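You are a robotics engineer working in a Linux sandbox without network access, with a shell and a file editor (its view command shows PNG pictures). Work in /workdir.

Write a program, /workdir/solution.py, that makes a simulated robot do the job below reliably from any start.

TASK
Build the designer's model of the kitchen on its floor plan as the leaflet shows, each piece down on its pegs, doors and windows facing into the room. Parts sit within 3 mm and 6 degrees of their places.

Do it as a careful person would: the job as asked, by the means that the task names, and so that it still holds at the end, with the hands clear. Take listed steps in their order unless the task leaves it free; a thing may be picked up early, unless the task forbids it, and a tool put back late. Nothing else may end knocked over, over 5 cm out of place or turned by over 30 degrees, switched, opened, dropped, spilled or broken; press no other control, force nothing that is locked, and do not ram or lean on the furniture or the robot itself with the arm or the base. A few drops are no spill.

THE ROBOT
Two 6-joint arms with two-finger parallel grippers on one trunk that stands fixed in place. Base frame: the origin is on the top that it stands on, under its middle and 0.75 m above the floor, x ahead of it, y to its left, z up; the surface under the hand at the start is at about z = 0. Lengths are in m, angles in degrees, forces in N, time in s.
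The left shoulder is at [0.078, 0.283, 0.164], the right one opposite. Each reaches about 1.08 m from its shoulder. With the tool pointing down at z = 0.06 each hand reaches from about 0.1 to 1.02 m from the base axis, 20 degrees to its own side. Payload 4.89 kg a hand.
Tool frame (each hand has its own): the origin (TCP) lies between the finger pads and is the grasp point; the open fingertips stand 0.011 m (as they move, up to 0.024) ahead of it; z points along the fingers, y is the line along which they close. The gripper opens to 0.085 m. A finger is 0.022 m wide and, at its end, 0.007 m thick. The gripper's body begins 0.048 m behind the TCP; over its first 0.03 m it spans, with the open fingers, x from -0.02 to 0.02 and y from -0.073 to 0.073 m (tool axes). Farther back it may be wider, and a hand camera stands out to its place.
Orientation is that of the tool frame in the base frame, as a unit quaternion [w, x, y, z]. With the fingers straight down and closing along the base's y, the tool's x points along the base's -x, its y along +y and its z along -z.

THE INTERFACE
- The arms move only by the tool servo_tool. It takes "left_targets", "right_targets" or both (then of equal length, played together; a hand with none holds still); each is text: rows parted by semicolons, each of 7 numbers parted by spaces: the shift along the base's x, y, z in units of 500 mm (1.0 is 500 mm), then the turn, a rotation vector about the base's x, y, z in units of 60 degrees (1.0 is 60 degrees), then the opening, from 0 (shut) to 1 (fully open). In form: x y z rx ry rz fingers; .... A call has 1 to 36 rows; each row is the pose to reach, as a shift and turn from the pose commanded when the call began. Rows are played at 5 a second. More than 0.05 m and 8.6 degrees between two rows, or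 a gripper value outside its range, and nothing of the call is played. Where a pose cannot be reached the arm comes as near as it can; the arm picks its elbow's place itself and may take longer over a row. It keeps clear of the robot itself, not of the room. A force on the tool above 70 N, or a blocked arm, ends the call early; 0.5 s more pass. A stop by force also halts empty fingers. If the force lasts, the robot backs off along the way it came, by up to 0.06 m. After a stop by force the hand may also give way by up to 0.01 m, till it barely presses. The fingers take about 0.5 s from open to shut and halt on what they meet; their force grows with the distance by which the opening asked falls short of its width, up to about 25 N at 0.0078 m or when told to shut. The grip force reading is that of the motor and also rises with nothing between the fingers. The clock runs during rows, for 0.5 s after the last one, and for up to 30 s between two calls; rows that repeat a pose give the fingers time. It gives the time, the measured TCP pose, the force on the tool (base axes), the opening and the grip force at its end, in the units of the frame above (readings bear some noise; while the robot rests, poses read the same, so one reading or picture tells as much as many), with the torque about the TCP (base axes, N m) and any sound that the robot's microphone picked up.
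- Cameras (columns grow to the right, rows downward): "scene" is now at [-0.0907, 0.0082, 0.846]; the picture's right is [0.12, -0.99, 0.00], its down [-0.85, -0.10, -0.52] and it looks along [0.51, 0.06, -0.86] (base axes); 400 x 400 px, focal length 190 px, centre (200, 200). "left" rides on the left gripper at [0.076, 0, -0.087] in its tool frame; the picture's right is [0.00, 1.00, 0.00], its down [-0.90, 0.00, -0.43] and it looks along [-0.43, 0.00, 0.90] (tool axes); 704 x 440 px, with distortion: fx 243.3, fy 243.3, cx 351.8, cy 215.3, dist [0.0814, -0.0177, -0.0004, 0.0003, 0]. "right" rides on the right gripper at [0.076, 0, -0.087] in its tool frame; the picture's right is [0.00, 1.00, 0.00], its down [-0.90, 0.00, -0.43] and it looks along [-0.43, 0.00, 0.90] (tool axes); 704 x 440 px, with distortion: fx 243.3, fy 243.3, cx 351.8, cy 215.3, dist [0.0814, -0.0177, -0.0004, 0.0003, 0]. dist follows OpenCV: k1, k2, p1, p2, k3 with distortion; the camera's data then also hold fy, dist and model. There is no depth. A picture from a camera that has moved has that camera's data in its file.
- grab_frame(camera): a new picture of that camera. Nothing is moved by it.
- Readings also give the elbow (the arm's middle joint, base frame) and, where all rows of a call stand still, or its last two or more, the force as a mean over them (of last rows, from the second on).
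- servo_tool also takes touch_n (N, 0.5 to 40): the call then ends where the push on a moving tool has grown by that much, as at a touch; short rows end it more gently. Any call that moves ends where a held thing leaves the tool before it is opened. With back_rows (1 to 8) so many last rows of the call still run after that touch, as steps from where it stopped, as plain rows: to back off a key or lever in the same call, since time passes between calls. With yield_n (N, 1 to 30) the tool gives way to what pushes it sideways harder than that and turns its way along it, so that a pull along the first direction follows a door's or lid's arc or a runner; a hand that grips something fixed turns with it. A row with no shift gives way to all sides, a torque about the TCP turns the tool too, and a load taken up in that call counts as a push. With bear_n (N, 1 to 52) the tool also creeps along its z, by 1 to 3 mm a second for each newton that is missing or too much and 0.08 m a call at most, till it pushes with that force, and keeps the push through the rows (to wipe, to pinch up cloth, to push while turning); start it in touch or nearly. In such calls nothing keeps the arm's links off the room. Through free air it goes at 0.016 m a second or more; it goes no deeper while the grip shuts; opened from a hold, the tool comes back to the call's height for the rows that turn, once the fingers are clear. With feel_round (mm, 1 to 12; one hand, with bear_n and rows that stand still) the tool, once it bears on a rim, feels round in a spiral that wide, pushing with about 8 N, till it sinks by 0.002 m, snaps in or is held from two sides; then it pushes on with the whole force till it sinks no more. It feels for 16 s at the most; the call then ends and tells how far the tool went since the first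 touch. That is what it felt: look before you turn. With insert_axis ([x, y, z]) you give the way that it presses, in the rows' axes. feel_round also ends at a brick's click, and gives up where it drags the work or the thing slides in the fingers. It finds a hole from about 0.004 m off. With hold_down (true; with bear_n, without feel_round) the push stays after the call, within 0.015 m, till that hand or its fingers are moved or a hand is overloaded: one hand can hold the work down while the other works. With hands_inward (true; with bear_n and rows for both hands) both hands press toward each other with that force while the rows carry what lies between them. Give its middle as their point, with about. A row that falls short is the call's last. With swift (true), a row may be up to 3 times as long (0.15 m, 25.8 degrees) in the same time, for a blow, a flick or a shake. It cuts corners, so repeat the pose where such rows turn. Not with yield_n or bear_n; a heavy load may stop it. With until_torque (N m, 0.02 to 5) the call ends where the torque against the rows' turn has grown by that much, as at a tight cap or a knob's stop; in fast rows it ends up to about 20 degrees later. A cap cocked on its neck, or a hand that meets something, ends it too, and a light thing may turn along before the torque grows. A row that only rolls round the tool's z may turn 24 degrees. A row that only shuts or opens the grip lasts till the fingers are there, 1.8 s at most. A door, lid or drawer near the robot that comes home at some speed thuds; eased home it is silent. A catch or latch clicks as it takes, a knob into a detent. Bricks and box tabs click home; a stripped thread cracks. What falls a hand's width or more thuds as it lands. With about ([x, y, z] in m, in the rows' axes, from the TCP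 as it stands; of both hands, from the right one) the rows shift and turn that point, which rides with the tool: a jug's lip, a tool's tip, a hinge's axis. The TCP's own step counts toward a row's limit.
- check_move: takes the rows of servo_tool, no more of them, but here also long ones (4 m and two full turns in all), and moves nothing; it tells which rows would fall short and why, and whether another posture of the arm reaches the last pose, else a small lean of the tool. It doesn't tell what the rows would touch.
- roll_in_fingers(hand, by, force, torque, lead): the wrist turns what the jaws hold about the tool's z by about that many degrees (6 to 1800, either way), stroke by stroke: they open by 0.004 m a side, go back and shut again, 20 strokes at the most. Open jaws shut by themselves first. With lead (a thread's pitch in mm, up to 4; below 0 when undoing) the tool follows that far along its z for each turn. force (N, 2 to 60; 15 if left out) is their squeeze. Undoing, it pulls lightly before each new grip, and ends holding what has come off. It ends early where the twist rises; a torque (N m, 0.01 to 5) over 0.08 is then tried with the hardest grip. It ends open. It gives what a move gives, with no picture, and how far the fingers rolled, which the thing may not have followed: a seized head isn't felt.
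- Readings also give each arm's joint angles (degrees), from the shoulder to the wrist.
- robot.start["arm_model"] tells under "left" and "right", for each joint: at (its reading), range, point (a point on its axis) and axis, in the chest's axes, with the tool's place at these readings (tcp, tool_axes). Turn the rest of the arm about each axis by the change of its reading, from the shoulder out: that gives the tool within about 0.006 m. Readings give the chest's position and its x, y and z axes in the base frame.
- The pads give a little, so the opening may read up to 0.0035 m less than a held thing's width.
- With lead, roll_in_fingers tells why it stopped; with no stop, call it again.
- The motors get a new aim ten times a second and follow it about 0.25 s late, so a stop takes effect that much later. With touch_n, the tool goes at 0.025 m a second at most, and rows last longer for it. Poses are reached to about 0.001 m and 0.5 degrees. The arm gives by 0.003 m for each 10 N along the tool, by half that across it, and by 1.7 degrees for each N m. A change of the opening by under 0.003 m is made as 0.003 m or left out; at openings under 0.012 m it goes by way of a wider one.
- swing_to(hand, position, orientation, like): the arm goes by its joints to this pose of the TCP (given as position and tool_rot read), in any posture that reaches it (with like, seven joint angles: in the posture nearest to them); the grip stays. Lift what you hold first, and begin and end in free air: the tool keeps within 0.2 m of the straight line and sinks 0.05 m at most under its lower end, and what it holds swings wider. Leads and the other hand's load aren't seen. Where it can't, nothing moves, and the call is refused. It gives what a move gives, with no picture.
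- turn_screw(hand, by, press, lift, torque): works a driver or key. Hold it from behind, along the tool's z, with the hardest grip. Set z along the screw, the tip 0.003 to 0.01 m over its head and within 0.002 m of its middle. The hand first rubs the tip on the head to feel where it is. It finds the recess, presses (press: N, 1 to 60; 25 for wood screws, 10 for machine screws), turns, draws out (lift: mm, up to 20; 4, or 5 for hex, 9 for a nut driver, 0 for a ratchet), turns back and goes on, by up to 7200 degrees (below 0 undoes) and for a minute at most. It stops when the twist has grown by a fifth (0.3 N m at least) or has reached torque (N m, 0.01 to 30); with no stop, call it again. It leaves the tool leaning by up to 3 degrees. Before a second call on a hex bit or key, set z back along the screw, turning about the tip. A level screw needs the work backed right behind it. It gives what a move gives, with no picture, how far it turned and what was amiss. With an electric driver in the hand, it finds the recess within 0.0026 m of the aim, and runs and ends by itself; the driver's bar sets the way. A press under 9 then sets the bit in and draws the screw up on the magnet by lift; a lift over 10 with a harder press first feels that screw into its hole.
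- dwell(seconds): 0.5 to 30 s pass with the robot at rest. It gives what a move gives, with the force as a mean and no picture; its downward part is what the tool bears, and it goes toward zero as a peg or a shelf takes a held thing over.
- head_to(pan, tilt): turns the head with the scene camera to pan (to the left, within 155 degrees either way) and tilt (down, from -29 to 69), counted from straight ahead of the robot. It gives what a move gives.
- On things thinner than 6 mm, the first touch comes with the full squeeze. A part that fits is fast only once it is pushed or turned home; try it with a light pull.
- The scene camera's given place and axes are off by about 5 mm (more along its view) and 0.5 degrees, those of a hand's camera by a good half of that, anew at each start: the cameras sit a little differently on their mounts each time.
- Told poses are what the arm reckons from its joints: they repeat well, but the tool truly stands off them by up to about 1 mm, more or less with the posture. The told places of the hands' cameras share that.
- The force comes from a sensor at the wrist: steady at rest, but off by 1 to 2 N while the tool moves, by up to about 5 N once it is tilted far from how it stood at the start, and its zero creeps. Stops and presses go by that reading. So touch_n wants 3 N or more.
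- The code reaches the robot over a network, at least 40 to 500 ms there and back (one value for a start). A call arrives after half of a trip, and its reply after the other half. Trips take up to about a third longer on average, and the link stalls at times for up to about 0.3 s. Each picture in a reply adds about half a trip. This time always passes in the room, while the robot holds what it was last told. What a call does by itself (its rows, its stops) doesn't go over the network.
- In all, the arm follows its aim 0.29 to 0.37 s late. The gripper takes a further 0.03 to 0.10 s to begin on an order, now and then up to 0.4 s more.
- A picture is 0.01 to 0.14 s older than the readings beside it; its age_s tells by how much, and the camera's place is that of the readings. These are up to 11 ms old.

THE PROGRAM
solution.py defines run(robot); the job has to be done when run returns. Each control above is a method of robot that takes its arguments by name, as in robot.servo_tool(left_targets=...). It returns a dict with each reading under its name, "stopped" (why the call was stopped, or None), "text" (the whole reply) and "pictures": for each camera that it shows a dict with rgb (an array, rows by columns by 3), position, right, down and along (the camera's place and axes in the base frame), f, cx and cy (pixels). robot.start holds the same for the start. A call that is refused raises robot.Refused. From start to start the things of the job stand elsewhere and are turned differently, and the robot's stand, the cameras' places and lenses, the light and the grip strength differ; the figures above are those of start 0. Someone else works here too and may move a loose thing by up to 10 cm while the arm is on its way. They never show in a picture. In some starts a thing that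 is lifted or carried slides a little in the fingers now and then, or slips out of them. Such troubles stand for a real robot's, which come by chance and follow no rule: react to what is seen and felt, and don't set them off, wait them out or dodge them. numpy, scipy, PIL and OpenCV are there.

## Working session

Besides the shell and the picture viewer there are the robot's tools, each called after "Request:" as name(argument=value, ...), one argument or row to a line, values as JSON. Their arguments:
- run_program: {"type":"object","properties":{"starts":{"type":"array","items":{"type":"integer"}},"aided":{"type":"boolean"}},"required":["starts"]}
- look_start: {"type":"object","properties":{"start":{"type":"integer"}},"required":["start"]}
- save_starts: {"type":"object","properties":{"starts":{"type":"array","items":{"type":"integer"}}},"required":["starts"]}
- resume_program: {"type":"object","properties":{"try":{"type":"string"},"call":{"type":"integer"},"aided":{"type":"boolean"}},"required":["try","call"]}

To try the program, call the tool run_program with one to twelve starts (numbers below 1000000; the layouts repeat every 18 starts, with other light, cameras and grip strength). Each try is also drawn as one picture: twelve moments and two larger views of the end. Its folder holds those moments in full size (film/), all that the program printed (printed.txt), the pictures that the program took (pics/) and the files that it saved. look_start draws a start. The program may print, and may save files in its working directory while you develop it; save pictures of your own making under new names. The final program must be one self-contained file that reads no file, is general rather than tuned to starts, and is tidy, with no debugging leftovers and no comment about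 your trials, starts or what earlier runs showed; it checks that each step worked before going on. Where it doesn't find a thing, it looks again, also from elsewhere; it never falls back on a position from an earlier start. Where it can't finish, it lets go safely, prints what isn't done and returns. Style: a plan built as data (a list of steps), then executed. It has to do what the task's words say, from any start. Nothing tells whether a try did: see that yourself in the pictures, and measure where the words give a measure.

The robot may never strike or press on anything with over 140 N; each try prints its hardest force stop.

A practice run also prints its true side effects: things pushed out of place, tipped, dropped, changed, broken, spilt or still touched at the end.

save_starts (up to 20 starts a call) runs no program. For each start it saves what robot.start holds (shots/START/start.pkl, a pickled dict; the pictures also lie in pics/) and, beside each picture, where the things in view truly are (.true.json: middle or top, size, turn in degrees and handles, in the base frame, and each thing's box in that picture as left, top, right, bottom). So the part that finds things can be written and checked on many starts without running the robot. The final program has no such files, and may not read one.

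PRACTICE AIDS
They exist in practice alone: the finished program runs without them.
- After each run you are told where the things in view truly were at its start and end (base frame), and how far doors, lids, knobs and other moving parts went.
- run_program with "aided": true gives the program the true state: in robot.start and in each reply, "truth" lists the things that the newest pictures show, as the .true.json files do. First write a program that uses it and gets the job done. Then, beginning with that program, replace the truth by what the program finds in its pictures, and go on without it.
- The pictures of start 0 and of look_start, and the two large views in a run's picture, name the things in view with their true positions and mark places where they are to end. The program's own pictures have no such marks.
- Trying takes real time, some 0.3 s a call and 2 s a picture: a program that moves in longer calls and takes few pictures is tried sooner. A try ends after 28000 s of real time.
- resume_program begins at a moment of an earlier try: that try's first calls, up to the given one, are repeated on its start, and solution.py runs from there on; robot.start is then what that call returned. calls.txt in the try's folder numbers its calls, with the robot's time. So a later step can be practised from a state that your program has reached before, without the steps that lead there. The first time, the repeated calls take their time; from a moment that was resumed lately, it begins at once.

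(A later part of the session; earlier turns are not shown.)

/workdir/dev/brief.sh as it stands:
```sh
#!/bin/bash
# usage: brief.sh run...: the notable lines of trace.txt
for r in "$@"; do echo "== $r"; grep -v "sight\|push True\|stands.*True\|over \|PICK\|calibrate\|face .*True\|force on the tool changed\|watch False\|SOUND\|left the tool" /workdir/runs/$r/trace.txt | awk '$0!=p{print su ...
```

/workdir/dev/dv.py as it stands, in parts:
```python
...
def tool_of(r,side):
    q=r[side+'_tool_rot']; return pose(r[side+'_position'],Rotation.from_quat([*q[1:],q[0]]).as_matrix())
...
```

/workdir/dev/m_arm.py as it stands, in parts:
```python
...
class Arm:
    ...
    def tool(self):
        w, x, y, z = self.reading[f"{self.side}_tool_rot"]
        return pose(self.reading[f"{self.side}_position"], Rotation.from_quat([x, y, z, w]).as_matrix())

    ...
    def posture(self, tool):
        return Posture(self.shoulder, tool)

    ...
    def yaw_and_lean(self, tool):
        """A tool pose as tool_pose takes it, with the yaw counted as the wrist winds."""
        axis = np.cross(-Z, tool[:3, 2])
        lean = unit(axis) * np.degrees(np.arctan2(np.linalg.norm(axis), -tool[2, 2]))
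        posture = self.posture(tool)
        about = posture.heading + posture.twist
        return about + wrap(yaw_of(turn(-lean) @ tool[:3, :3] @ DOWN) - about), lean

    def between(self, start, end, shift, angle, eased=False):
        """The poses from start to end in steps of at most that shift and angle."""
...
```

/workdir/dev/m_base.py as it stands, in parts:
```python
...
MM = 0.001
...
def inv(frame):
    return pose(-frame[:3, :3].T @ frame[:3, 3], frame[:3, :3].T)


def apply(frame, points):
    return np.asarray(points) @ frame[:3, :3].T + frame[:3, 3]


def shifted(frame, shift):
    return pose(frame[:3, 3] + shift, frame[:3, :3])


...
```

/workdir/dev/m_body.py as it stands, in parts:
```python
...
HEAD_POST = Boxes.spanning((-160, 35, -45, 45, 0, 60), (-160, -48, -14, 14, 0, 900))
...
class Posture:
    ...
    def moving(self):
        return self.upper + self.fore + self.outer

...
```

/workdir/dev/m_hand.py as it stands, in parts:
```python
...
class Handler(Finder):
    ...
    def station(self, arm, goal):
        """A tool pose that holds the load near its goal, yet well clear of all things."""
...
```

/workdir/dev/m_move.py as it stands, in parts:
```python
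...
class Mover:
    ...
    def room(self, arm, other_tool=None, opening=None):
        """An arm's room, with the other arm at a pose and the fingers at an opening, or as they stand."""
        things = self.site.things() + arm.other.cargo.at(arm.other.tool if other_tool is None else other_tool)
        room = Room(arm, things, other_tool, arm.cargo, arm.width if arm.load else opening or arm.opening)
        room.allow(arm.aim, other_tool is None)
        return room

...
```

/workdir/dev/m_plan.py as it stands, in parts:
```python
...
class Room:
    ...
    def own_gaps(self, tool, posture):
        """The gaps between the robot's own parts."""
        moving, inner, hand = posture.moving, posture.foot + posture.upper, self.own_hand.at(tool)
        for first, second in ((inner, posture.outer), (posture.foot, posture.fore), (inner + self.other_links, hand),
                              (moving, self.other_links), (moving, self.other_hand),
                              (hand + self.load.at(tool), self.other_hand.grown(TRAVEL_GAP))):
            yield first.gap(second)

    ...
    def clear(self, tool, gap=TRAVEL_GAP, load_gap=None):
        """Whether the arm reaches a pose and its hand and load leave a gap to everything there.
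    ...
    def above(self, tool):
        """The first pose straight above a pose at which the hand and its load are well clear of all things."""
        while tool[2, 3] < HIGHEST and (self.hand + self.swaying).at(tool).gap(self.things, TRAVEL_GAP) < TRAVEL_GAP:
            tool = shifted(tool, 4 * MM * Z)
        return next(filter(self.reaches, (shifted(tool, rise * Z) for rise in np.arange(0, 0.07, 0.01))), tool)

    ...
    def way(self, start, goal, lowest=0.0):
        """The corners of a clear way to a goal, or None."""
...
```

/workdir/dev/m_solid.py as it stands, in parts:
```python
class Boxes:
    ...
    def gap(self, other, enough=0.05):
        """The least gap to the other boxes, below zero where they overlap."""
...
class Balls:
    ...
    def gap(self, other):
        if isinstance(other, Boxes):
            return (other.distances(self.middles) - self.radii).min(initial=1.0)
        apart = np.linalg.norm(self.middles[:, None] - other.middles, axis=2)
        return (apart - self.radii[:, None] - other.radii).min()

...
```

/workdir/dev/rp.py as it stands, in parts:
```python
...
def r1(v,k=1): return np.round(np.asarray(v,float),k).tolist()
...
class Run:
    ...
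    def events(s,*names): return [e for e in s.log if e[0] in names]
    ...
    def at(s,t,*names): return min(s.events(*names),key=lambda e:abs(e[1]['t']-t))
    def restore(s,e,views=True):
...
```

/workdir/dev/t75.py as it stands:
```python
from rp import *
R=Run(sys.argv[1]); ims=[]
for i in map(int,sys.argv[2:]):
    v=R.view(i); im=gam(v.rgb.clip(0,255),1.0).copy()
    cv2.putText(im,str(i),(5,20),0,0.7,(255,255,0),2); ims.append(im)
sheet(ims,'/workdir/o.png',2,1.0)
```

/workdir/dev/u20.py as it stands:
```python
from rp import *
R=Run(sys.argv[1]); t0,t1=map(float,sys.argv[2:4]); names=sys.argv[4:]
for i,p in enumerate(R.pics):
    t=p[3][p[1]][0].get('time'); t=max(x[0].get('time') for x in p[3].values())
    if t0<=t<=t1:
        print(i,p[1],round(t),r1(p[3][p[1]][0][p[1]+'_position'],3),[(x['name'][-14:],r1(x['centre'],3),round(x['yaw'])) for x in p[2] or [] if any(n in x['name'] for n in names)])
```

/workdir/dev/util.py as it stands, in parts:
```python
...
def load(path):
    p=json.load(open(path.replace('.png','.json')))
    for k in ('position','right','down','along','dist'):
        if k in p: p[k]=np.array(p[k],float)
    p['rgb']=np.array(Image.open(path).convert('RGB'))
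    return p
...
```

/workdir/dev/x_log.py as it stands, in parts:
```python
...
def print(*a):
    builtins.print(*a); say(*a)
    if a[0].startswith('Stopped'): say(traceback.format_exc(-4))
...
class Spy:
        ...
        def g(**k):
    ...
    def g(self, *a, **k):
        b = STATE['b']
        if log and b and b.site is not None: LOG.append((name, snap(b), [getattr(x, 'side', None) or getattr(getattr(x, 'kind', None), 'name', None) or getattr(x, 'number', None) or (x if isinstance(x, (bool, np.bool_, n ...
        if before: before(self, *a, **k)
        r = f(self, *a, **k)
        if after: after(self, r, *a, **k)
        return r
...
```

Request:
run_program(
  starts=[25,30,35,40,31,29],
  aided=true,
)

```text
start 25: the program ran to its end; ended at 1941 s after 918 calls; force stops 0; side effects: none; picture: runs/033_start25/film.png
truly, at the start (base frame, m): model floor middle [0.368, 0.037, 0.013], turned -89.0 degrees; model drawer chest middle [0.301, -0.254, 0.028], turned -81.0 degrees; model beadboard niche middle [0.427, -0.17, 0.017], turned -2.0 degrees; model china cupboard middle [0.106, -0.171, 0.024], turned -83.0 degrees; model pantry middle [0.601, -0.321, 0.066], turned 12.0 degrees; model pantry middle [0.651, -0.215, 0.066], turned 167.0 degrees; model crown molding middle [0.188, -0.202, 0.006], turned -96.0 degrees; model fridge middle [0.62, 0.332, 0.052], turned 68.0 degrees; model fridge cupboard middle [0.543, 0.323, 0.016], turned -102.0 degrees; model island base middle [0.632, 0.448, 0.025], turned -58.0 degrees; model island top middle [0.257, 0.357, 0.005], turned -8.0 degrees; model sink unit middle [0.472, 0.31, 0.024], turned 177.0 degrees; model sink counter middle [0.332, 0.316, 0.012], turned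 177.0 degrees; model microwave middle [0.4, -0.275, 0.009], turned 157.0 degrees; model pedal bin middle [0.469, -0.392, 0.012], turned 24.0 degrees; model arch middle [0.347, 0.464, 0.078], turned 2.0 degrees
truly, at the end (base frame, m): model floor middle [0.368, 0.037, 0.013], turned -89.0 degrees; model drawer chest middle [0.465, -0.05, 0.048], turned -89.0 degrees; model beadboard niche middle [0.473, -0.05, 0.087], turned -89.0 degrees; model china cupboard middle [0.471, -0.05, 0.121], turned -89.0 degrees; model pantry middle [0.466, -0.105, 0.086], turned -89.0 degrees; model pantry middle [0.464, 0.004, 0.086], turned -89.0 degrees; model crown molding middle [0.465, -0.05, 0.151], turned -89.0 degrees; model fridge middle [0.458, 0.045, 0.072], turned -89.0 degrees; model fridge cupboard middle [0.459, 0.045, 0.134], turned -89.0 degrees; model island base middle [0.312, 0.068, 0.045], turned -88.0 degrees; model island top middle [0.312, 0.068, 0.068], turned 91.0 degrees; model sink unit middle [0.313, 0.176, 0.044], turned -89.0 degrees; model sink counter middle [0.313, 0.176, 0.073], turned -88.0 degrees; model hutch wall middle [0.489, -0.02, 0.09], turned -88.0 degrees; model arch middle [0.484, 0.153, 0.09], turned 92.0 degrees; model patio door wall middle [0.366, -0.129, 0.083], turned -88.0 degrees
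Trouble: the pantry has left the fingers.
The kitchen is built.

start 30: the program ran to its end; ended at 1870 s after 743 calls; force stops 0; side effects: none; picture: runs/033_start30/film.png
truly, at the start (base frame, m): model floor middle [0.346, 0.054, 0.013], turned -88.0 degrees; model drawer chest middle [0.456, -0.233, 0.028], turned 49.0 degrees; model beadboard niche middle [0.338, -0.202, 0.017], turned -69.0 degrees; model china cupboard middle [0.326, -0.283, 0.024], turned 177.0 degrees; model pantry middle [0.507, -0.32, 0.066], turned 78.0 degrees; model pantry middle [0.254, -0.182, 0.066], turned -88.0 degrees; model crown molding middle [0.199, -0.28, 0.006], turned 3.0 degrees; model fridge middle [0.595, 0.313, 0.052], turned 88.0 degrees; model fridge cupboard middle [0.529, 0.362, 0.016], turned 5.0 degrees; model island base middle [0.332, 0.348, 0.025], turned -173.0 degrees; model island top middle [0.236, 0.333, 0.005], turned 2.0 degrees; model sink unit middle [0.459, 0.325, 0.024], turned 177.0 degrees; model sink counter middle [0.395, 0.33, 0.012], turned -179.0 degrees; model hutch wall middle [0.339, 0.499, 0.078], turned 3.0 degrees; model arch middle [0.342, 0.449, 0.078], turned 3.0 degrees; model patio door wall middle [0.377, -0.384, 0.071], turned -93.0 degrees
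truly, at the end (base frame, m): model floor middle [0.346, 0.054, 0.013], turned -88.0 degrees; model drawer chest middle [0.444, -0.033, 0.048], turned -89.0 degrees; model beadboard niche middle [0.451, -0.033, 0.087], turned -89.0 degrees; model china cupboard middle [0.449, -0.033, 0.121], turned -88.0 degrees; model pantry middle [0.445, -0.088, 0.086], turned -88.0 degrees; model pantry middle [0.442, 0.021, 0.086], turned -89.0 degrees; model crown molding middle [0.444, -0.033, 0.151], turned 92.0 degrees; model fridge middle [0.436, 0.062, 0.072], turned -89.0 degrees; model fridge cupboard middle [0.436, 0.062, 0.134], turned -88.0 degrees; model island base middle [0.29, 0.085, 0.045], turned -88.0 degrees; model island top middle [0.29, 0.085, 0.068], turned 92.0 degrees; model sink unit middle [0.291, 0.193, 0.044], turned -88.0 degrees; model sink counter middle [0.291, 0.193, 0.073], turned -88.0 degrees; model pedal bin middle [0.404, 0.196, 0.032], turned -168.0 degrees; model hutch wall middle [0.339, 0.499, 0.078], turned 3.0 degrees; model arch middle [0.342, 0.449, 0.078], turned 3.0 degrees
Trouble: the grip on the microwave is amiss.
Trouble: the right arm fell short.
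Trouble: the right arm fell short.
Trouble: the right arm fell short.
Trouble: the right arm fell short.
Trouble: the right arm fell short.
Trouble: the right arm fell short.
Trouble: the fingers don't get to the microwave.
Trouble: the right arm fell short.
Trouble: the right arm fell short.
Trouble: the right arm fell short.
Trouble: the right arm fell short.
Trouble: the right arm fell short.
Trouble: the right arm fell short.
Stopped: the troubles can't be mended.
Not in place: microwave, hutch wall, arch, patio door wall, window wall.

start 35: the program ran to its end; ended at 2126 s after 983 calls; force stops 0; side effects: none; picture: runs/033_start35/film.png
truly, at the start (base frame, m): model floor middle [0.348, 0.037, 0.013], turned -91.0 degrees; model drawer chest middle [0.298, -0.214, 0.028], turned -76.0 degrees; model beadboard niche middle [0.377, -0.216, 0.017], turned -85.0 degrees; model china cupboard middle [0.426, -0.214, 0.024], turned -95.0 degrees; model pantry middle [0.406, -0.302, 0.066], turned -159.0 degrees; model pantry middle [0.585, -0.232, 0.066], turned 51.0 degrees; model crown molding middle [0.144, -0.289, 0.006], turned -128.0 degrees; model fridge middle [0.548, 0.514, 0.052], turned 14.0 degrees; model fridge cupboard middle [0.538, 0.404, 0.016], turned -12.0 degrees; model island base middle [0.332, 0.361, 0.025], turned -176.0 degrees; model sink unit middle [0.45, 0.303, 0.024], turned -179.0 degrees; model sink counter middle [0.395, 0.33, 0.012], turned -179.0 degrees; model microwave middle [0.231, -0.315, 0.009], turned 131.0 degrees; model hutch wall middle [0.348, 0.524, 0.078], turned -6.0 degrees; model arch middle [0.343, 0.474, 0.078], turned -6.0 degrees; model patio door wall middle [0.363, -0.416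, 0.071], turned -90.0 degrees
truly, at the end (base frame, m): model floor middle [0.348, 0.037, 0.013], turned -91.0 degrees; model drawer chest middle [0.442, -0.054, 0.048], turned -91.0 degrees; model beadboard niche middle [0.45, -0.054, 0.087], turned -91.0 degrees; model china cupboard middle [0.448, -0.053, 0.121], turned -91.0 degrees; model pantry middle [0.443, 0.001, 0.086], turned -91.0 degrees; model pantry middle [0.441, -0.108, 0.086], turned -90.0 degrees; model crown molding middle [0.442, -0.053, 0.151], turned 89.0 degrees; model fridge middle [0.439, 0.042, 0.072], turned -91.0 degrees; model fridge cupboard middle [0.439, 0.042, 0.134], turned -91.0 degrees; model island base middle [0.294, 0.071, 0.045], turned -91.0 degrees; model island top middle [0.294, 0.071, 0.068], turned -91.0 degrees; model sink unit middle [0.299, 0.179, 0.044], turned -91.0 degrees; model sink counter middle [0.3, 0.179, 0.073], turned -91.0 degrees; model microwave middle [0.348, 0.18, 0.08], turned -90.0 degrees; model pedal bin middle [0.412, 0.176, 0.032], turned -147.0 degrees; model hutch wall middle [0.467, -0.024, 0.09], turned -91.0 degrees
The kitchen is built.

start 40: the program ran to its end; ended at 2252 s after 954 calls; force stops 0; side effects: none; picture: runs/033_start40/film.png
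truly, at the start (base frame, m): model floor middle [0.362, 0.054, 0.013], turned -91.0 degrees; model drawer chest middle [0.138, -0.238, 0.028], turned -44.0 degrees; model beadboard niche middle [0.299, -0.186, 0.017], turned 90.0 degrees; model china cupboard middle [0.388, -0.244, 0.024], turned -60.0 degrees; model pantry middle [0.405, -0.318, 0.066], turned -75.0 degrees; model pantry middle [0.578, -0.265, 0.066], turned 138.0 degrees; model crown molding middle [0.253, -0.263, 0.006], turned -90.0 degrees; model fridge middle [0.632, 0.312, 0.052], turned 90.0 degrees; model fridge cupboard middle [0.626, 0.443, 0.016], turned 61.0 degrees; model island base middle [0.33, 0.361, 0.025], turned 178.0 degrees; model sink unit middle [0.507, 0.328, 0.024], turned -122.0 degrees; model sink counter middle [0.403, 0.366, 0.012], turned 175.0 degrees; model microwave middle [0.569, -0.381, 0.009], turned -99.0 degrees; model hutch wall middle [0.442, 0.543, 0.078], turned 2.0 degrees; model arch middle [0.444, 0.493, 0.078], turned 2.0 degrees; model patio door wall middle [0.339, -0.388, 0.071], turned -86.0 degrees
truly, at the end (base frame, m): model floor middle [0.362, 0.054, 0.013], turned -91.0 degrees; model drawer chest middle [0.456, -0.036, 0.048], turned -91.0 degrees; model beadboard niche middle [0.464, -0.036, 0.087], turned -91.0 degrees; model china cupboard middle [0.462, -0.037, 0.121], turned -91.0 degrees; model pantry middle [0.457, 0.018, 0.086], turned -91.0 degrees; model pantry middle [0.456, -0.091, 0.086], turned -91.0 degrees; model crown molding middle [0.456, -0.036, 0.151], turned -91.0 degrees; model fridge middle [0.453, 0.059, 0.072], turned -91.0 degrees; model fridge cupboard middle [0.453, 0.059, 0.134], turned -91.0 degrees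; model island base middle [0.308, 0.088, 0.045], turned -91.0 degrees; model island top middle [0.308, 0.088, 0.068], turned 89.0 degrees; model sink unit middle [0.313, 0.196, 0.044], turned -91.0 degrees; model sink counter middle [0.313, 0.195, 0.073], turned -91.0 degrees; model microwave middle [0.361, 0.197, 0.08], turned -91.0 degrees; model pedal bin middle [0.426, 0.194, 0.032], turned 26.0 degrees; model hutch wall middle [0.481, -0.006, 0.09], turned -91.0 degrees
Trouble: the fridge has left the fingers.
Trouble: the crown molding isn't where it was.
Trouble: the island base isn't where it was.
The kitchen is built.

start 31: the program ran to its end; ended at 2302 s after 1035 calls; force stops 0; side effects: none; picture: runs/033_start31/film.png
truly, at the start (base frame, m): model floor middle [0.349, -0.057, 0.013], turned -89.0 degrees; model drawer chest middle [0.29, -0.321, 0.028], turned -103.0 degrees; model beadboard niche middle [0.357, -0.306, 0.017], turned -84.0 degrees; model china cupboard middle [0.445, -0.305, 0.024], turned 164.0 degrees; model pantry middle [0.323, -0.4, 0.066], turned 124.0 degrees; model pantry middle [0.668, -0.367, 0.066], turned 93.0 degrees; model fridge middle [0.573, 0.33, 0.052], turned -55.0 degrees; model fridge cupboard middle [0.558, 0.24, 0.016], turned 118.0 degrees; model island base middle [0.33, 0.244, 0.025], turned 175.0 degrees; model island top middle [0.167, 0.238, 0.005], turned 13.0 degrees; model sink unit middle [0.46, 0.23, 0.024], turned 179.0 degrees; model sink counter middle [0.399, 0.218, 0.012], turned 177.0 degrees; model hutch wall middle [0.373, 0.41, 0.078], turned -11.0 degrees; model arch middle [0.363, 0.361, 0.078], turned -11.0 degrees; model patio door wall middle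 [0.441, -0.507, 0.071], turned -96.0 degrees; model window wall middle [0.435, -0.556, 0.063], turned -96.0 degrees
truly, at the end (base frame, m): model floor middle [0.349, -0.057, 0.013], turned -89.0 degrees; model drawer chest middle [0.447, -0.144, 0.048], turned -88.0 degrees; model beadboard niche middle [0.455, -0.144, 0.087], turned -89.0 degrees; model china cupboard middle [0.452, -0.144, 0.121], turned -89.0 degrees; model pantry middle [0.445, -0.09, 0.086], turned -88.0 degrees; model pantry middle [0.448, -0.199, 0.086], turned -89.0 degrees; model crown molding middle [0.447, -0.144, 0.151], turned -89.0 degrees; model fridge middle [0.44, -0.049, 0.072], turned -89.0 degrees; model fridge cupboard middle [0.44, -0.049, 0.134], turned -89.0 degrees; model island base middle [0.294, -0.026, 0.045], turned -88.0 degrees; model island top middle [0.294, -0.026, 0.068], turned -88.0 degrees; model sink counter middle [0.294, 0.082, 0.073], turned -89.0 degrees; model pedal bin middle [0.408, 0.084, 0.032], turned 2.0 degrees; model hutch wall middle [0.47, -0.114, 0.09], turned 91.0 degrees; model arch middle [0.478, 0.059, 0.09], turned -89.0 degrees; model patio door wall middle [0.347, -0.223, 0.083], turned -89.0 degrees
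Trouble: the fridge has left the fingers.
Trouble: the pantry has left the fingers.
Trouble: the crown molding has left the fingers.
Trouble: the island base has left the fingers.
Trouble: the sink counter has left the fingers.
The kitchen is built.

start 29: the program ran to its end; ended at 1638 s after 694 calls; force stops 0; side effects: none; picture: runs/033_start29/film.png
truly, at the start (base frame, m): model floor middle [0.263, -0.071, 0.013], turned -93.0 degrees; model drawer chest middle [0.191, -0.321, 0.028], turned -88.0 degrees; model beadboard niche middle [0.243, -0.317, 0.017], turned -90.0 degrees; model china cupboard middle [0.307, -0.332, 0.024], turned -76.0 degrees; model pantry middle [0.453, -0.437, 0.066], turned -180.0 degrees; model pantry middle [0.187, -0.408, 0.066], turned 159.0 degrees; model crown molding middle [-0.04, -0.299, 0.006], turned -22.0 degrees; model fridge middle [0.502, 0.301, 0.052], turned -101.0 degrees; model fridge cupboard middle [0.492, 0.206, 0.016], turned -165.0 degrees; model island base middle [0.233, 0.222, 0.025], turned 180.0 degrees; model island top middle [0.099, 0.264, 0.005], turned 8.0 degrees; model sink unit middle [0.371, 0.22, 0.024], turned 172.0 degrees; model sink counter middle [0.297, 0.221, 0.012], turned -179.0 degrees; model hutch wall middle [0.305, 0.418, 0.078], turned 4.0 degrees; model arch middle [0.308, 0.368, 0.078], turned 4.0 degrees; model patio door wall middle [0.315, -0.505, 0.071], turned -90.0 degrees
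truly, at the end (base frame, m): model floor middle [0.263, -0.071, 0.013], turned -93.0 degrees; model drawer chest middle [0.354, -0.165, 0.048], turned -93.0 degrees; model beadboard niche middle [0.361, -0.165, 0.087], turned -93.0 degrees; model china cupboard middle [0.359, -0.165, 0.121], turned -92.0 degrees; model pantry middle [0.352, -0.219, 0.086], turned -93.0 degrees; model pantry middle [0.356, -0.11, 0.086], turned -93.0 degrees; model crown molding middle [0.354, -0.164, 0.151], turned 88.0 degrees; model fridge middle [0.354, -0.069, 0.072], turned -93.0 degrees; model fridge cupboard middle [0.354, -0.069, 0.134], turned -93.0 degrees; model island base middle [0.209, -0.035, 0.045], turned -93.0 degrees; model island top middle [0.206, -0.101, 0.025], turned -105.0 degrees; model sink unit middle [0.218, 0.072, 0.044], turned -93.0 degrees; model sink counter middle [0.297, 0.221, 0.012], turned -179.0 degrees; model microwave middle [0.246, -0.42, 0.009], turned 41.0 degrees; model hutch wall middle [0.305, 0.418, 0.078], turned 4.0 degrees; model arch middle [0.308, 0.368, 0.078], turned 4.0 degrees
Trouble: the island base has left the fingers.
Trouble: the island top has left the fingers.
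Trouble: the island top can't be taken.
Trouble: the island top can't be taken.
Trouble: the island top can't be taken.
Trouble: the island top can't be taken.
Trouble: the island top can't be taken.
Trouble: the island top can't be taken.
Trouble: the island top can't be taken.
Trouble: the island top can't be taken.
Trouble: the island top can't be taken.
Trouble: the island top can't be taken.
Trouble: the island top can't be taken.
Trouble: the island top can't be taken.
Stopped: the troubles can't be mended.
Not in place: balustrade, island top, sink counter, pedal bin, microwave, hutch wall, arch, patio door wall, window wall.
```

```bash
cd /workdir && export OMP_NUM_THREADS=1 OPENBLAS_NUM_THREADS=1; N=14 dev/brief.sh 033_start25 033_start35 033_start40; N=24 dev/brief.sh 033_start31; grep -n "PICK microwave" runs/033_start30/trace.txt | head -1; awk '/PICK microwave/{on=1} on' runs/033_start30/trace.txt | cut -c1-150 | head -40
```

```text
== 033_start25
  130 survey [0.368,0.036] -88.6 missing [] []
  501   set down [0.6,-0.25,0.0]
  534 examine pantry True 0.93 -> 0.94 [0.6,-0.25,0.06] true-est [-0.4,-0.5,0.5] -1
  733 Trouble: the pantry has left the fingers.
  743 detect [0.36,0.8,-0.5,-0.06] missing [] [('sink ', 84, '[0.332,0.316,0.005]', '[0.0,0.0,1.0]'), ('pantr', 89, '[0.59,-0.306,0.062]', '
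 1075   push False [-1.9,-0.1,1.8] 1.1 [-1.2,0.0,3.6] 1.9
 1082   push False [-1.6,-0.5,4.0] 0.8
 1088   push False [-3.8,0.9,6.3] 0.8
 1095   push False [-2.1,0.8,3.5] 1.2
 1102   push False [-1.4,0.8,5.9] 2.1
 1941 The kitchen is built.
 1941 end cpu 399 pics 253
== 033_start35
  131 survey [0.349,0.038] -90.9 missing [] []
  713   set down [0.38,-0.25,0.0]
  750 examine crown molding True 0.93 -> 0.84 [0.37,-0.25,0.01] true-est [1.2,-0.5,-0.0] 180
  885   push False [-0.4,0.2,0.2] 0.3 [-2.5,-1.0,4.6] 0.7
  893   push False [-0.4,0.5,2.2] -0.1 [-1.4,0.6,3.5] 0.6
  901   push False [0.3,0.4,2.9] 1.1 [0.0,0.3,6.2] 2.0
  912   push False [0.0,0.2,0.2] 0.6 [0.2,-1.1,3.0] 1.3 [-0.3,-4.7,7.4] 2.4
  919   push False [-0.4,0.1,4.1] 1.1
 1105   push False [-0.3,0.1,0.4] 0.4 [0.2,1.0,1.9] 0.6 [0.4,3.6,4.3] 1.5
 1114   push False [0.2,-0.4,0.5] -0.1 [-0.4,2.3,3.9] 0.6
 1122   push False [-0.4,-1.0,3.3] 1.0
 1771   push False [-0.2,-0.4,0.4] 0.2 [-0.2,-0.2,1.1] 1.1 [-1.1,-1.3,5.7] 1.4
 1782   push False [0.5,0.3,0.8] -0.2 [0.4,0.0,1.1] 0.5 [-1.3,-0.5,4.0] 1.3
 1792   push False [0.6,-0.1,0.8] 0.3 [-0.1,-0.1,1.3] 0.3 [-1.5,0.0,5.2] 1.1
== 033_start40
  135 survey [0.362,0.053] -90.9 missing [] []
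  268 Trouble: the fridge has left the fingers.
  284 detect [0.41,0.85,0.09,0.53] missing [] [('balus', 80, '[0.518,-0.252,0.026]', '[0.0,0.0,1.0]'), ('fridg', 94, '[0.63,0.312,0.049]', '
  407 Trouble: the crown molding isn't where it was.
  442 examine crown molding True 0.91 -> 0.79 [0.25,-0.26,0.01] true-est [-0.1,-0.1,-0.0] -180
  498   push False [0.8,-0.1,1.7] 0.8 [1.2,0.2,2.7] 1.6 [0.1,0.2,5.3] 2.5
 1037 Trouble: the island base isn't where it was.
 1056 examine island base False 0.97 -> 0.36 [0.33,0.32,0.02] true-est [-43.4,-2.4,0.5] 173
 1072 detect [0.11,0.55,0.1,0.54] missing [] [('balus', 76, '[0.518,-0.252,0.026]', '[0.0,0.0,1.0]'), ('islan', 97, '[0.288,0.316,0.021]', '
 1284   set down [0.6,-0.27,0.0]
 1336 examine balustrade True 0.85 -> 0.72 [0.6,-0.27,0.03] true-est None
 1456   set down [0.28,0.35,0.0]
 1506 examine island top True 0.76 -> 0.95 [0.27,0.35,0.0] true-est [-0.2,0.6,0.0] 180
 2252 The kitchen is built.
== 033_start31
  128 survey [0.348,-0.058] -88.7 missing [] []
  258 Trouble: the fridge has left the fingers.
  271 detect [0.35,0.79,0.11,0.55] missing [] [('sink ', 85, '[0.459,0.229,0.021]', '[0.0,0.0,1.0]'), ('fridg', 89, '[0.573,0.328,0.049]', '
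  707 Trouble: the pantry has left the fingers.
  716 detect [0.45,0.89,-0.59,-0.15] missing [] [('sink ', 85, '[0.459,0.229,0.021]', '[0.0,0.0,1.0]'), ('pantr', 94, '[0.668,-0.368,0.062]'
  873   set down [0.33,-0.35,0.0]
  892 Trouble: the crown molding has left the fingers.
  916 detect [0.1,0.54,-0.57,-0.13] missing [] [('sink ', 85, '[0.459,0.229,0.021]', '[0.0,0.0,1.0]'), ('crown', 84, '[0.326,-0.351,0.006]',
 1147 Trouble: the island base has left the fingers.
 1162 detect [0.11,0.55,0.02,0.46] missing [] [('sink ', 84, '[0.46,0.229,0.021]', '[0.0,0.0,1.0]'), ('islan', 93, '[0.332,0.243,0.022]', '[
 1239   push False [-1.0,-1.2,3.1] 0.9 [-1.4,-2.6,4.2] 1.7
 1247   push False [-0.5,-0.8,1.1] 0.7 [-1.3,-0.4,3.7] 1.6
 1257   push False [1.2,0.4,1.4] 0.2 [1.3,0.4,1.2] 0.8 [1.3,3.7,4.0] 1.8
 1265   push False [1.6,-1.6,1.6] 0.7 [0.7,-1.7,3.7] 1.3
 1273   push False [-1.3,-0.2,3.0] 0.8 [-1.4,-0.5,3.7] 1.6
 1282   push False [1.7,-0.1,1.8] 0.7 [1.5,-0.3,3.3] 1.2
 1431   set down [0.6,-0.37,0.0]
 1464 examine balustrade True 0.84 -> 0.83 [0.6,-0.38,0.03] true-est None
 1626 Trouble: the sink counter has left the fingers.
 1641 detect [0.15,0.59,-0.04,0.4] missing [] [('pedal', 72, '[0.209,-0.287,0.011]', '[0.0,0.0,1.0]'), ('sink ', 81, '[0.372,0.184,0.005]', 
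 2302 The kitchen is built.
 2302 end cpu 519 pics 273
129: 1260 PICK microwave right [0.19,-0.4,0.01] w34 o40 contact [-1.0,-1.0,13.0] lean 45 merit -0.17
 1260 PICK microwave right [0.19,-0.4,0.01] w34 o40 contact [-1.0,-1.0,13.0] lean 45 merit -0.17
 1308   over 0.86 true-est [-0.7,0.0,0.5] 0
 1318 Trouble: the grip on the microwave is amiss.
 1336 examine microwave False 0.86 -> 0.35 [0.24,-0.38,0.01] true-est [-70.6,-101.7,0.5] 166
 1350 detect [0.02,0.46,-0.6,-0.16] missing [] [('hutch', 96, '[0.339,0.499,0.078]', '[0.0,0.0,1.0]'), ('micro', 77, '[0.166,-0.48,0.008]', '[0.0,0.0,
 1368 examine microwave True 0.78 -> 0.88 [0.17,-0.48,0.01] true-est [-0.4,0.9,0.5] -179
 1381 face microwave True looks 1
 1381 PICK microwave right [0.17,-0.48,0.01] w34 o40 contact [-1.0,1.0,13.0] lean 33 merit 0.25
 1420 Trouble: the right arm fell short.
 1420 PICK microwave right [0.17,-0.48,0.01] w34 o40 contact [-1.0,1.0,13.0] lean 33 merit 0.25
 1456 Trouble: the right arm fell short.
 1456 PICK microwave right [0.17,-0.48,0.01] w34 o40 contact [-1.0,1.0,13.0] lean 33 merit 0.25
 1492 Trouble: the right arm fell short.
 1492 PICK microwave right [0.17,-0.48,0.01] w34 o40 contact [-1.0,1.0,13.0] lean 33 merit 0.25
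 1528 Trouble: the right arm fell short.
 1528 PICK microwave right [0.17,-0.48,0.01] w34 o40 contact [-1.0,1.0,13.0] lean 33 merit 0.25
 1564 Trouble: the right arm fell short.
 1564 PICK microwave right [0.17,-0.48,0.01] w34 o40 contact [-1.0,1.0,13.0] lean 33 merit 0.25
 1600 Trouble: the right arm fell short.
 1600 PICK microwave right [0.17,-0.48,0.01] w34 o40 contact [-1.0,1.0,13.0] lean 33 merit 0.25
 1638   over 0.88 true-est [-0.7,0.7,0.5] 1
 1638 Trouble: the fingers don't get to the microwave.
 1638 PICK microwave right [0.17,-0.48,0.01] w34 o40 contact [-1.0,1.0,13.0] lean 33 merit 0.25
 1679 Trouble: the right arm fell short.
 1679 PICK microwave right [0.17,-0.48,0.01] w34 o44 contact [-1.0,1.0,13.0] lean 33 merit 0.25
 1715 Trouble: the right arm fell short.
 1715 PICK microwave right [0.17,-0.48,0.01] w34 o44 contact [-1.0,1.0,13.0] lean 33 merit 0.25
 1757 Trouble: the right arm fell short.
 1757 PICK microwave right [0.17,-0.48,0.01] w34 o44 contact [-1.0,1.0,13.0] lean 33 merit 0.25
 1793 Trouble: the right arm fell short.
 1793 PICK microwave right [0.17,-0.48,0.01] w34 o44 contact [-1.0,1.0,13.0] lean 33 merit 0.25
 1829 Trouble: the right arm fell short.
 1829 PICK microwave right [0.17,-0.48,0.01] w34 o44 contact [-1.0,1.0,13.0] lean 33 merit 0.25
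 1864 Trouble: the right arm fell short.
 1864 Stopped: the troubles can't be mended.
 1864 Traceback (most recent call last):
  File "solution.py", line 2430, in run
    builder.carry_out(PLAN)
    ~~~~~~~~~~~~~~~~~^^^^^^
  File "solution.py", line 2406, in carry_out
```

```bash
cd /workdir && export OMP_NUM_THREADS=1 OPENBLAS_NUM_THREADS=1; awk '/PICK island top/{on=1} on' runs/033_start29/trace.txt | cut -c1-190 | head -24
```

```text
 1341 PICK island top left [0.1,0.26,0.01] w55 o71 contact [0.0,1.0,7.0] lean 22 merit 0.31
 1369   over 0.93 true-est [0.2,-0.8,-0.0] -0
 1375   set down [0.58,0.28,0.0]
 1389 STOPPED stopped in row 13 (left hand): the force on the tool changed by as much as was asked; the commanded pose now lies on the
 1412 examine island top True 0.93 -> 0.93 [0.57,0.27,0.0] true-est [0.1,0.1,0.0] 0
 1412 PICK island top left [0.57,0.27,0.0] w55 o71 contact [0.0,0.0,6.0] lean 0 merit 0.96
 1426   over 0.93 true-est [0.2,0.0,0.0] 0
 1447 STOPPED stopped in row 6 (left hand): the held thing left the tool; the commanded pose is now the measured one
 1447 SOUND 0]] head pan, tilt: [-6.0, 68.5] heard: thud stopped in row 6 (left hand): the held thing left the t
 1447 Trouble: the island top has left the fingers.
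 1470 detect [-0.01,0.43,-0.26,0.18] missing [] [('micro', 86, '[0.246,-0.42,0.008]', '[0.0,0.0,1.0]'), ('islan', 87, '[0.206,-0.101,0.024]', '[0.0,0.0,1.0]'), ('islan', 72, '[0.23,-0.189,0.
 1470 Trouble: the island top can't be taken.
 1506 examine island top True 0.88 -> 0.89 [0.21,-0.1,0.02] true-est [0.5,0.5,0.1] -180
 1506 Trouble: the island top can't be taken.
 1521 examine island top True 0.89 -> 0.94 [0.21,-0.1,0.02] true-est [0.5,0.3,0.1] -180
 1521 Trouble: the island top can't be taken.
 1532 examine island top True 0.94 -> 0.94 [0.21,-0.1,0.02] true-est [0.5,0.1,0.1] -180
 1532 Trouble: the island top can't be taken.
 1543 examine island top True 0.94 -> 0.93 [0.21,-0.1,0.02] true-est [0.4,0.1,0.2] -180
 1543 Trouble: the island top can't be taken.
 1555 examine island top True 0.93 -> 0.94 [0.21,-0.1,0.02] true-est [0.4,0.1,0.3] -180
 1555 Trouble: the island top can't be taken.
 1566 examine island top True 0.94 -> 0.94 [0.21,-0.1,0.02] true-est [0.4,0.0,0.3] -180
 1566 Trouble: the island top can't be taken.
```

```bash
cd /workdir && export OMP_NUM_THREADS=1 OPENBLAS_NUM_THREADS=1; python dev/u20.py 033_start29 1420 1525 "island top" | cut -c1-150; grep -E " 14[2-4][0-9]\.[0-9]" runs/033_start29/calls.txt | tr '\n' ';'; echo; python dev/u20.py 033_start30 1290 1340 "microwave" | cut -c1-150; cat > dev/u27.py <<'E'
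from rp import *
# all drops: time since lift, height of the piece, where
for d in sorted(glob.glob('/workdir/runs/0[23]*')):
    if not os.path.exists(d+'/trace.txt') or not os.path.exists(d+'/log.pkl'): continue
    T=[l for l in open(d+'/trace.txt') if 'has left the fingers' in l]
    if not T: continue
    R=Run(os.path.basename(d))
    for l in T:
        t=float(l.split()[0]); e=R.at(t,'mend'); L=[x for x in R.events('lifted') if x[1]['t']<=t+0.6]
        for s,a in e[1]['arms'].items():
            if a['load']:
                f=tool_of(a['reading'],s)@a['load']['hold']; g=a['load']['grip']
                lt=L[-1][1] if L else None
                same=lt and lt['arms'][s]['load'] and lt['arms'][s]['load']['name']==a['load']['name'] and t-lt['t']<90
                print(os.path.basename(d),a['load']['name'],'dt',round(t-lt['t']) if same else 'lift','z',round(f[2,3]*1000),'plate',r1(apply(inv(e[1]['floor']),f[:3,3])[:2]*1000,0),'shallow %.2f'%g.get('shallow',0))
E
python dev/u27.py
```

```text
164 left 1422 [0.574, 0.275, 0.21] [('del island top', [0.575, 0.275, 0.005], 90)]
165 left 1425 [0.575, 0.274, 0.05] [('del island top', [0.575, 0.275, 0.005], 90)]
166 right 1460 [0.217, -0.021, 0.17] [('del island top', [0.206, -0.101, 0.025], -105)]
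167 right 1470 [0.262, -0.016, 0.16] [('del island top', [0.206, -0.101, 0.025], -105)]
168 right 1493 [0.205, -0.102, 0.119] [('del island top', [0.206, -0.101, 0.025], -105)]
169 right 1506 [0.183, -0.102, 0.116] [('del island top', [0.206, -0.101, 0.025], -105)]
170 right 1506 [0.183, -0.102, 0.116] [('del island top', [0.206, -0.101, 0.025], -105)]
171 right 1521 [0.226, -0.138, 0.11] [('del island top', [0.206, -0.101, 0.025], -105)]
172 right 1521 [0.226, -0.138, 0.11] [('del island top', [0.206, -0.101, 0.025], -105)]
612 1422.2 s servo_tool;613 1422.2 s grab_frame;614 1424.6 s servo_tool;615 1424.7 s grab_frame;616 1426.2 s servo_tool;617 1426.3 s check_move;618 1428.8 s servo_tool;619 1430.4 s servo_tool;620 1432.4 s servo_tool;621 1434.2 s servo_tool;622 1437.8 s servo_tool;623 1445.8 s servo_tool;624 1447.4 s servo_tool;
176 right 1304 [0.196, -0.382, 0.21] [('odel microwave', [0.192, -0.399, 0.009], -136)]
177 right 1306 [0.196, -0.383, 0.155] [('odel microwave', [0.192, -0.399, 0.009], -136)]
178 right 1328 [0.268, -0.325, 0.089] [('odel microwave', [0.165, -0.48, 0.009], -143)]
179 right 1336 [0.194, -0.252, 0.105] [('odel microwave', [0.165, -0.48, 0.009], -143)]
027_start18 crown molding dt 6 z 169 plate [245.0, -89.0] shallow 0.19
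027_start22 balustrade dt 5 z 97 plate [242.0, 78.0] shallow 0.03
027_start22 island top dt 6 z 37 plate [-304.0, -181.0] shallow 0.33
030_start13 fridge dt 4 z 117 plate [-382.0, 233.0] shallow 0.03
033_start25 pantry dt 7 z 156 plate [327.0, 202.0] shallow 0.03
033_start29 island base dt 1 z 28 plate [-290.0, -44.0] shallow 0.05
033_start29 island top dt 15 z 275 plate [-33.0, -55.0] shallow 0.04
033_start31 fridge dt 4 z 142 plate [-381.0, 232.0] shallow 0.03
033_start31 pantry dt 4 z 185 plate [318.0, 312.0] shallow 0.03
033_start31 crown molding dt 19 z 271 plate [292.0, -31.0] shallow 0.19
033_start31 island base dt 2 z 32 plate [-301.0, -12.0] shallow 0.02
033_start31 sink counter dt 8 z 108 plate [-234.0, 26.0] shallow 0.04
033_start40 fridge dt 4 z 256 plate [-262.0, 265.0] shallow 0.03
```

```bash
cd /workdir && export OMP_NUM_THREADS=1 OPENBLAS_NUM_THREADS=1; cat > dev/u22.py <<'E'
from rp import *
R=Run(sys.argv[1]); side=sys.argv[2]; t0,t1=map(float,sys.argv[3:5])
for e in R.log:
    if e[0]=='pic' or not t0<e[1]['t']<t1 or e[0] not in('mend','note'): continue
    b=R.restore(e,False)
    a=b.by[side]; t=a.tool; p=a.posture(t); room=b.room(a)
    yaw,lean=a.yaw_and_lean(t)
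    print(round(e[1]['t']),e[0],r1(t[:3,3],3),'yaw',r1(yaw,0),r1(lean[:2],0),'J',r1(a.reading[side+'_joint angles'],0),'slack',r1(p.slack,3),'own',r1(np.array(list(room.own_gaps(t,p)))/MM,0)[:4],'w',a.width, r1(a.force,0))
E
python dev/u22.py 033_start30 right 1290 1500; python dev/u22.py 033_start30 right 1620 1640;  grep -E " 1(39|4[012])[0-9]\.[0-9]" runs/033_start30/calls.txt | tr '\n' ';'; python dev/t75.py 033_start30 177 183
```

```text
1304 note [0.196, -0.382, 0.21] yaw 79.0 [-44.0, 8.0] J [21.0, -35.0, 0.0, 138.0, 75.0, 127.0, -49.0] slack 0.091 own [140.0, 141.0, 24.0, 374.0] w 0.04 [-0.0, 1.0, -1.0]
1306 note [0.196, -0.383, 0.155] yaw 80.0 [-44.0, 8.0] J [20.0, -31.0, 0.0, 145.0, 86.0, 127.0, -50.0] slack 0.09 own [106.0, 99.0, 17.0, 392.0] w 0.04 [-1.0, 1.0, -0.0]
1318 mend [0.196, -0.383, 0.027] yaw 80.0 [-44.0, 8.0] J [20.0, -7.0, 0.0, 158.0, 124.0, 127.0, -50.0] slack 0.047 own [8.0, 13.0, 3.0, 344.0] w 0.04 [-1.0, 2.0, -0.0]
1328 note [0.268, -0.325, 0.089] yaw 102.0 [0.0, -1.0] J [-12.0, -42.0, 0.0, 155.0, 114.0, 90.0, -114.0] slack 0.069 own [32.0, 35.0, 28.0, 299.0] w 0.04 [-0.0, 0.0, 1.0]
1336 note [0.194, -0.252, 0.105] yaw 18.0 [-11.0, -6.0] J [29.0, -38.0, 0.0, 152.0, 114.0, 102.0, 11.0] slack 0.089 own [51.0, 55.0, 20.0, 363.0] w 0.04 [0.0, 0.0, 0.0]
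1343 note [0.208, -0.258, 0.154] yaw 38.0 [1.0, 1.0] J [9.0, -48.0, 0.0, 146.0, 97.0, 89.0, -29.0] slack 0.085 own [96.0, 94.0, 32.0, 405.0] w 0.04 [0.0, 0.0, 1.0]
1350 note [0.335, -0.304, 0.155] yaw 102.0 [0.0, -1.0] J [-4.0, -29.0, 0.0, 140.0, 113.0, 90.0, -106.0] slack 0.158 own [123.0, 126.0, 124.0, 316.0] w 0.04 [0.0, 0.0, 1.0]
1359 note [0.31, -0.503, 0.105] yaw 62.0 [8.0, 10.0] J [-47.0, -21.0, 0.0, 141.0, 108.0, 92.0, -109.0] slack 0.159 own [117.0, 118.0, 99.0, 270.0] w 0.04 [0.0, 1.0, 1.0]
1368 note [0.214, -0.343, 0.106] yaw 142.0 [-8.0, 10.0] J [-7.0, -44.0, 0.0, 151.0, 98.0, 99.0, -148.0] slack 0.091 own [64.0, 62.0, 18.0, 330.0] w 0.04 [-0.0, 1.0, 0.0]
1381 note [0.278, -0.519, 0.068] yaw -82.0 [-4.0, 12.0] J [-45.0, -22.0, 0.0, 151.0, 123.0, 102.0, 37.0] slack 0.096 own [53.0, 61.0, 62.0, 261.0] w 0.04 [0.0, 1.0, 0.0]
1417 note [0.179, -0.481, 0.21] yaw 0.0 [-0.0, 33.0] J [-45.0, -38.0, 0.0, 134.0, 72.0, 113.0, -40.0] slack 0.125 own [143.0, 159.0, 22.0, 197.0] w 0.04 [0.0, 2.0, -0.0]
1420 mend [0.178, -0.48, 0.086] yaw 0.0 [-0.0, 33.0] J [-45.0, -29.0, 0.0, 150.0, 97.0, 113.0, -40.0] slack 0.098 own [65.0, 63.0, 9.0, 230.0] w 0.04 [0.0, 2.0, -0.0]
1453 note [0.178, -0.481, 0.21] yaw 1.0 [-0.0, 33.0] J [-45.0, -38.0, 0.0, 134.0, 72.0, 113.0, -40.0] slack 0.123 own [142.0, 158.0, 20.0, 196.0] w 0.04 [0.0, 2.0, 0.0]
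1456 mend [0.179, -0.48, 0.086] yaw 1.0 [-0.0, 33.0] J [-44.0, -29.0, 0.0, 151.0, 97.0, 113.0, -40.0] slack 0.097 own [65.0, 63.0, 9.0, 231.0] w 0.04 [0.0, 2.0, 0.0]
1489 note [0.179, -0.481, 0.21] yaw 0.0 [-0.0, 33.0] J [-45.0, -38.0, 0.0, 134.0, 72.0, 113.0, -40.0] slack 0.124 own [143.0, 159.0, 21.0, 197.0] w 0.04 [-0.0, 2.0, 0.0]
1492 mend [0.178, -0.481, 0.086] yaw 0.0 [-0.0, 33.0] J [-45.0, -29.0, 0.0, 150.0, 97.0, 113.0, -40.0] slack 0.097 own [65.0, 63.0, 9.0, 231.0] w 0.04 [0.0, 1.0, 1.0]
1633 note [0.178, -0.48, 0.21] yaw 1.0 [-1.0, 33.0] J [-44.0, -38.0, 0.0, 134.0, 72.0, 113.0, -40.0] slack 0.123 own [142.0, 159.0, 21.0, 196.0] w 0.04 [0.0, 1.0, 0.0]
1636 note [0.179, -0.481, 0.069] yaw 1.0 [-1.0, 33.0] J [-45.0, -26.0, 0.0, 153.0, 102.0, 113.0, -40.0] slack 0.083 own [50.0, 49.0, 5.0, 241.0] w 0.04 [0.0, 1.0, -0.0]
1638 mend [0.179, -0.481, 0.069] yaw 0.0 [-0.0, 33.0] J [-45.0, -26.0, 0.0, 153.0, 102.0, 113.0, -40.0] slack 0.083 own [50.0, 49.0, 5.0, 241.0] w 0.04 [0.0, 2.0, 0.0]
672 1413.1 s servo_tool;673 1417.2 s servo_tool;674 1417.3 s grab_frame;675 1419.2 s servo_tool;676 1420.1 s servo_tool;
```

View /workdir/o.png

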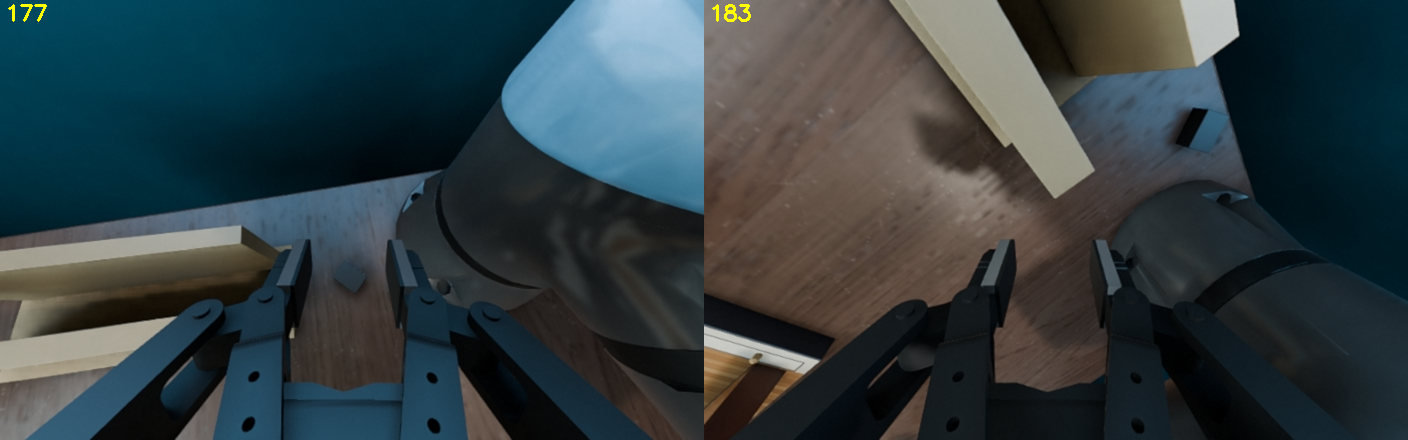

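```bash
cd /workdir && export OMP_NUM_THREADS=1 OPENBLAS_NUM_THREADS=1; cat > dev/u28.py <<'E'
from rp import *
for name,t in ('033_start29',1432),('033_start31',873):
    R=Run(name); e=R.at(t,'lifted'); b=R.restore(e,False); a=b.holder; room=b.room(a)
    st=b.station(a,a.load.transfer.goal); goal=room.above(st) if t>1000 else st
    print(name,a.side,r1(a.aim[:3,3],3),r1(a.posture(a.aim).twist),'->',r1(goal[:3,3],3),r1(a.posture(goal).twist),'other',r1(a.other.tool[:3,3],2))
    print([ (r1(c[:3,3],2),round(a.yaw_and_lean(c)[0])) for c in b.way(a,goal)])
    for h in np.arange(max(a.aim[2,3],goal[2,3]),0.46,0.03):
        f,l=(shifted(x,(h-x[2,3])*Z) for x in (a.aim,goal)); P=[f]+a.between(f,l,0.012,5)
        print(round(h,2),'tw',round(max(abs(a.posture(p).twist) for p in P)),'own',r1(np.min([list(room.own_gaps(p,a.posture(p))) for p in P],0)*1000,0),'links',round(min(a.posture(p).moving.gap(room.things) for p in P)*1000),'post',round(min(a.posture(p).moving.gap(HEAD_POST) for p in P)*1000),''.join('.' if room.clear(p) else 'x' for p in P))
E
python dev/u28.py | cut -c1-200
```

```text
033_start29 left [0.575, 0.275, 0.034] 1.1 -> [0.209, -0.036, 0.117] -126.8 other [0.44, -0.42, 0.32]
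[([0.57, 0.28, 0.3], 0), ([0.21, -0.04, 0.3], -183), ([0.21, -0.04, 0.12], -183)]
0.12 tw 127 own [208.0, 211.0, 124.0, 157.0, 343.0, 50.0] links 25 post 153 .....xxxxxxxxxxxxx..............x....xxx.
0.15 tw 127 own [218.0, 226.0, 124.0, 166.0, 343.0, 50.0] links 23 post 153 .....xxxxxxxxxxxx........................
0.18 tw 127 own [228.0, 242.0, 128.0, 172.0, 343.0, 50.0] links 22 post 153 ......xxxxxxxxxx.........................
0.21 tw 127 own [233.0, 248.0, 130.0, 164.0, 343.0, 50.0] links 22 post 153 ......xxxxxxxx...........................
0.24 tw 127 own [234.0, 252.0, 136.0, 159.0, 343.0, 50.0] links 21 post 153 ......xxxxxxx............................
0.27 tw 127 own [236.0, 256.0, 145.0, 157.0, 345.0, 50.0] links 20 post 153 .......xxxxxx............................
0.3 tw 127 own [237.0, 260.0, 158.0, 157.0, 349.0, 50.0] links 20 post 153 .........................................
0.33 tw 127 own [239.0, 265.0, 150.0, 157.0, 355.0, 50.0] links 20 post 153 .........................................
0.36 tw 127 own [241.0, 270.0, 146.0, 157.0, 357.0, 50.0] links 20 post 153 .........................................
0.39 tw 127 own [243.0, 272.0, 145.0, 158.0, 362.0, 50.0] links 20 post 153 .........................................
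0.42 tw 127 own [245.0, 271.0, 145.0, 160.0, 368.0, 50.0] links 20 post 153 .........................................
0.45 tw 127 own [247.0, 270.0, 145.0, 166.0, 376.0, 50.0] links 21 post 153 .........................................
033_start31 left [0.212, -0.378, 0.039] 139.1 -> [0.273, -0.32, 0.043] -144.5 other [0.46, -0.3, 0.38]
[([0.21, -0.38, 0.3], 71), ([0.27, -0.32, 0.3], -210), ([0.27, -0.32, 0.04], -210)]
0.04 tw 144 own [253.0, 270.0, -8.0, 27.0, 123.0, 50.0] links 16 post 19 xxxxxxxxxxxxxxxxxxxxxxxxxxxxxxxxxxxxxxxxxxxxxxxxxxxxxxxxxxxxx
0.07 tw 144 own [252.0, 270.0, -8.0, 39.0, 107.0, 50.0] links 16 post 23 ....xxxxxxxxxxxxxxxxxxxxxxxxxxxxxxxxxxxxxxxxxxxxxxxxxxxxx....
0.1 tw 144 own [252.0, 270.0, -3.0, 56.0, 97.0, 50.0] links 16 post 27 ......xxxxxxxxxxxxxxxxxxxxxxxxxxxxxxxxxxxxx..................
0.13 tw 144 own [251.0, 269.0, 7.0, 76.0, 88.0, 50.0] links 16 post 32 .....xxxxxxxxxxxxx...........................................
0.16 tw 144 own [251.0, 269.0, 15.0, 86.0, 67.0, 50.0] links 16 post 36 .....xxxxxxxxxxxxxxxxxxx.....................................
0.19 tw 144 own [251.0, 268.0, 26.0, 92.0, 49.0, 50.0] links 17 post 39 .....xxxxxxxxxxxxxxxxxxxxx...................................
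0.22 tw 144 own [251.0, 268.0, 44.0, 73.0, 39.0, 50.0] links 17 post 42 .....xxxxxxxxxxxxxxxxxxxxx...................................
0.25 tw 144 own [251.0, 267.0, 60.0, 50.0, 37.0, 50.0] links 17 post 43 .......xxxxxxxxxxxxxxxxxx....................................
0.28 tw 144 own [251.0, 267.0, 73.0, 31.0, 37.0, 30.0] links 17 post 43 ...................xx........................................
0.31 tw 144 own [252.0, 266.0, 79.0, 18.0, 44.0, 4.0] links 17 post 42 .............................................................
0.34 tw 144 own [253.0, 265.0, 59.0, 7.0, 59.0, -1.0] links 17 post 39 ...................................................xxxxxxx...
0.37 tw 144 own [254.0, 264.0, 31.0, -5.0, 77.0, -3.0] links 16 post 33 xxxxxxxxxxxxxx....................................xxxxxxxx...
0.4 tw 144 own [255.0, 263.0, 4.0, -6.0, 94.0, -2.0] links 16 post 24 xxxxxxxxxxxxxxxx..................................xxxxxxxx...
0.43 tw 144 own [257.0, 263.0, -15.0, -6.0, 111.0, 11.0] links 12 post 12 xxxxxxxxxxxxxxxxxxxxxxxxxxxxxxxxx............................
```

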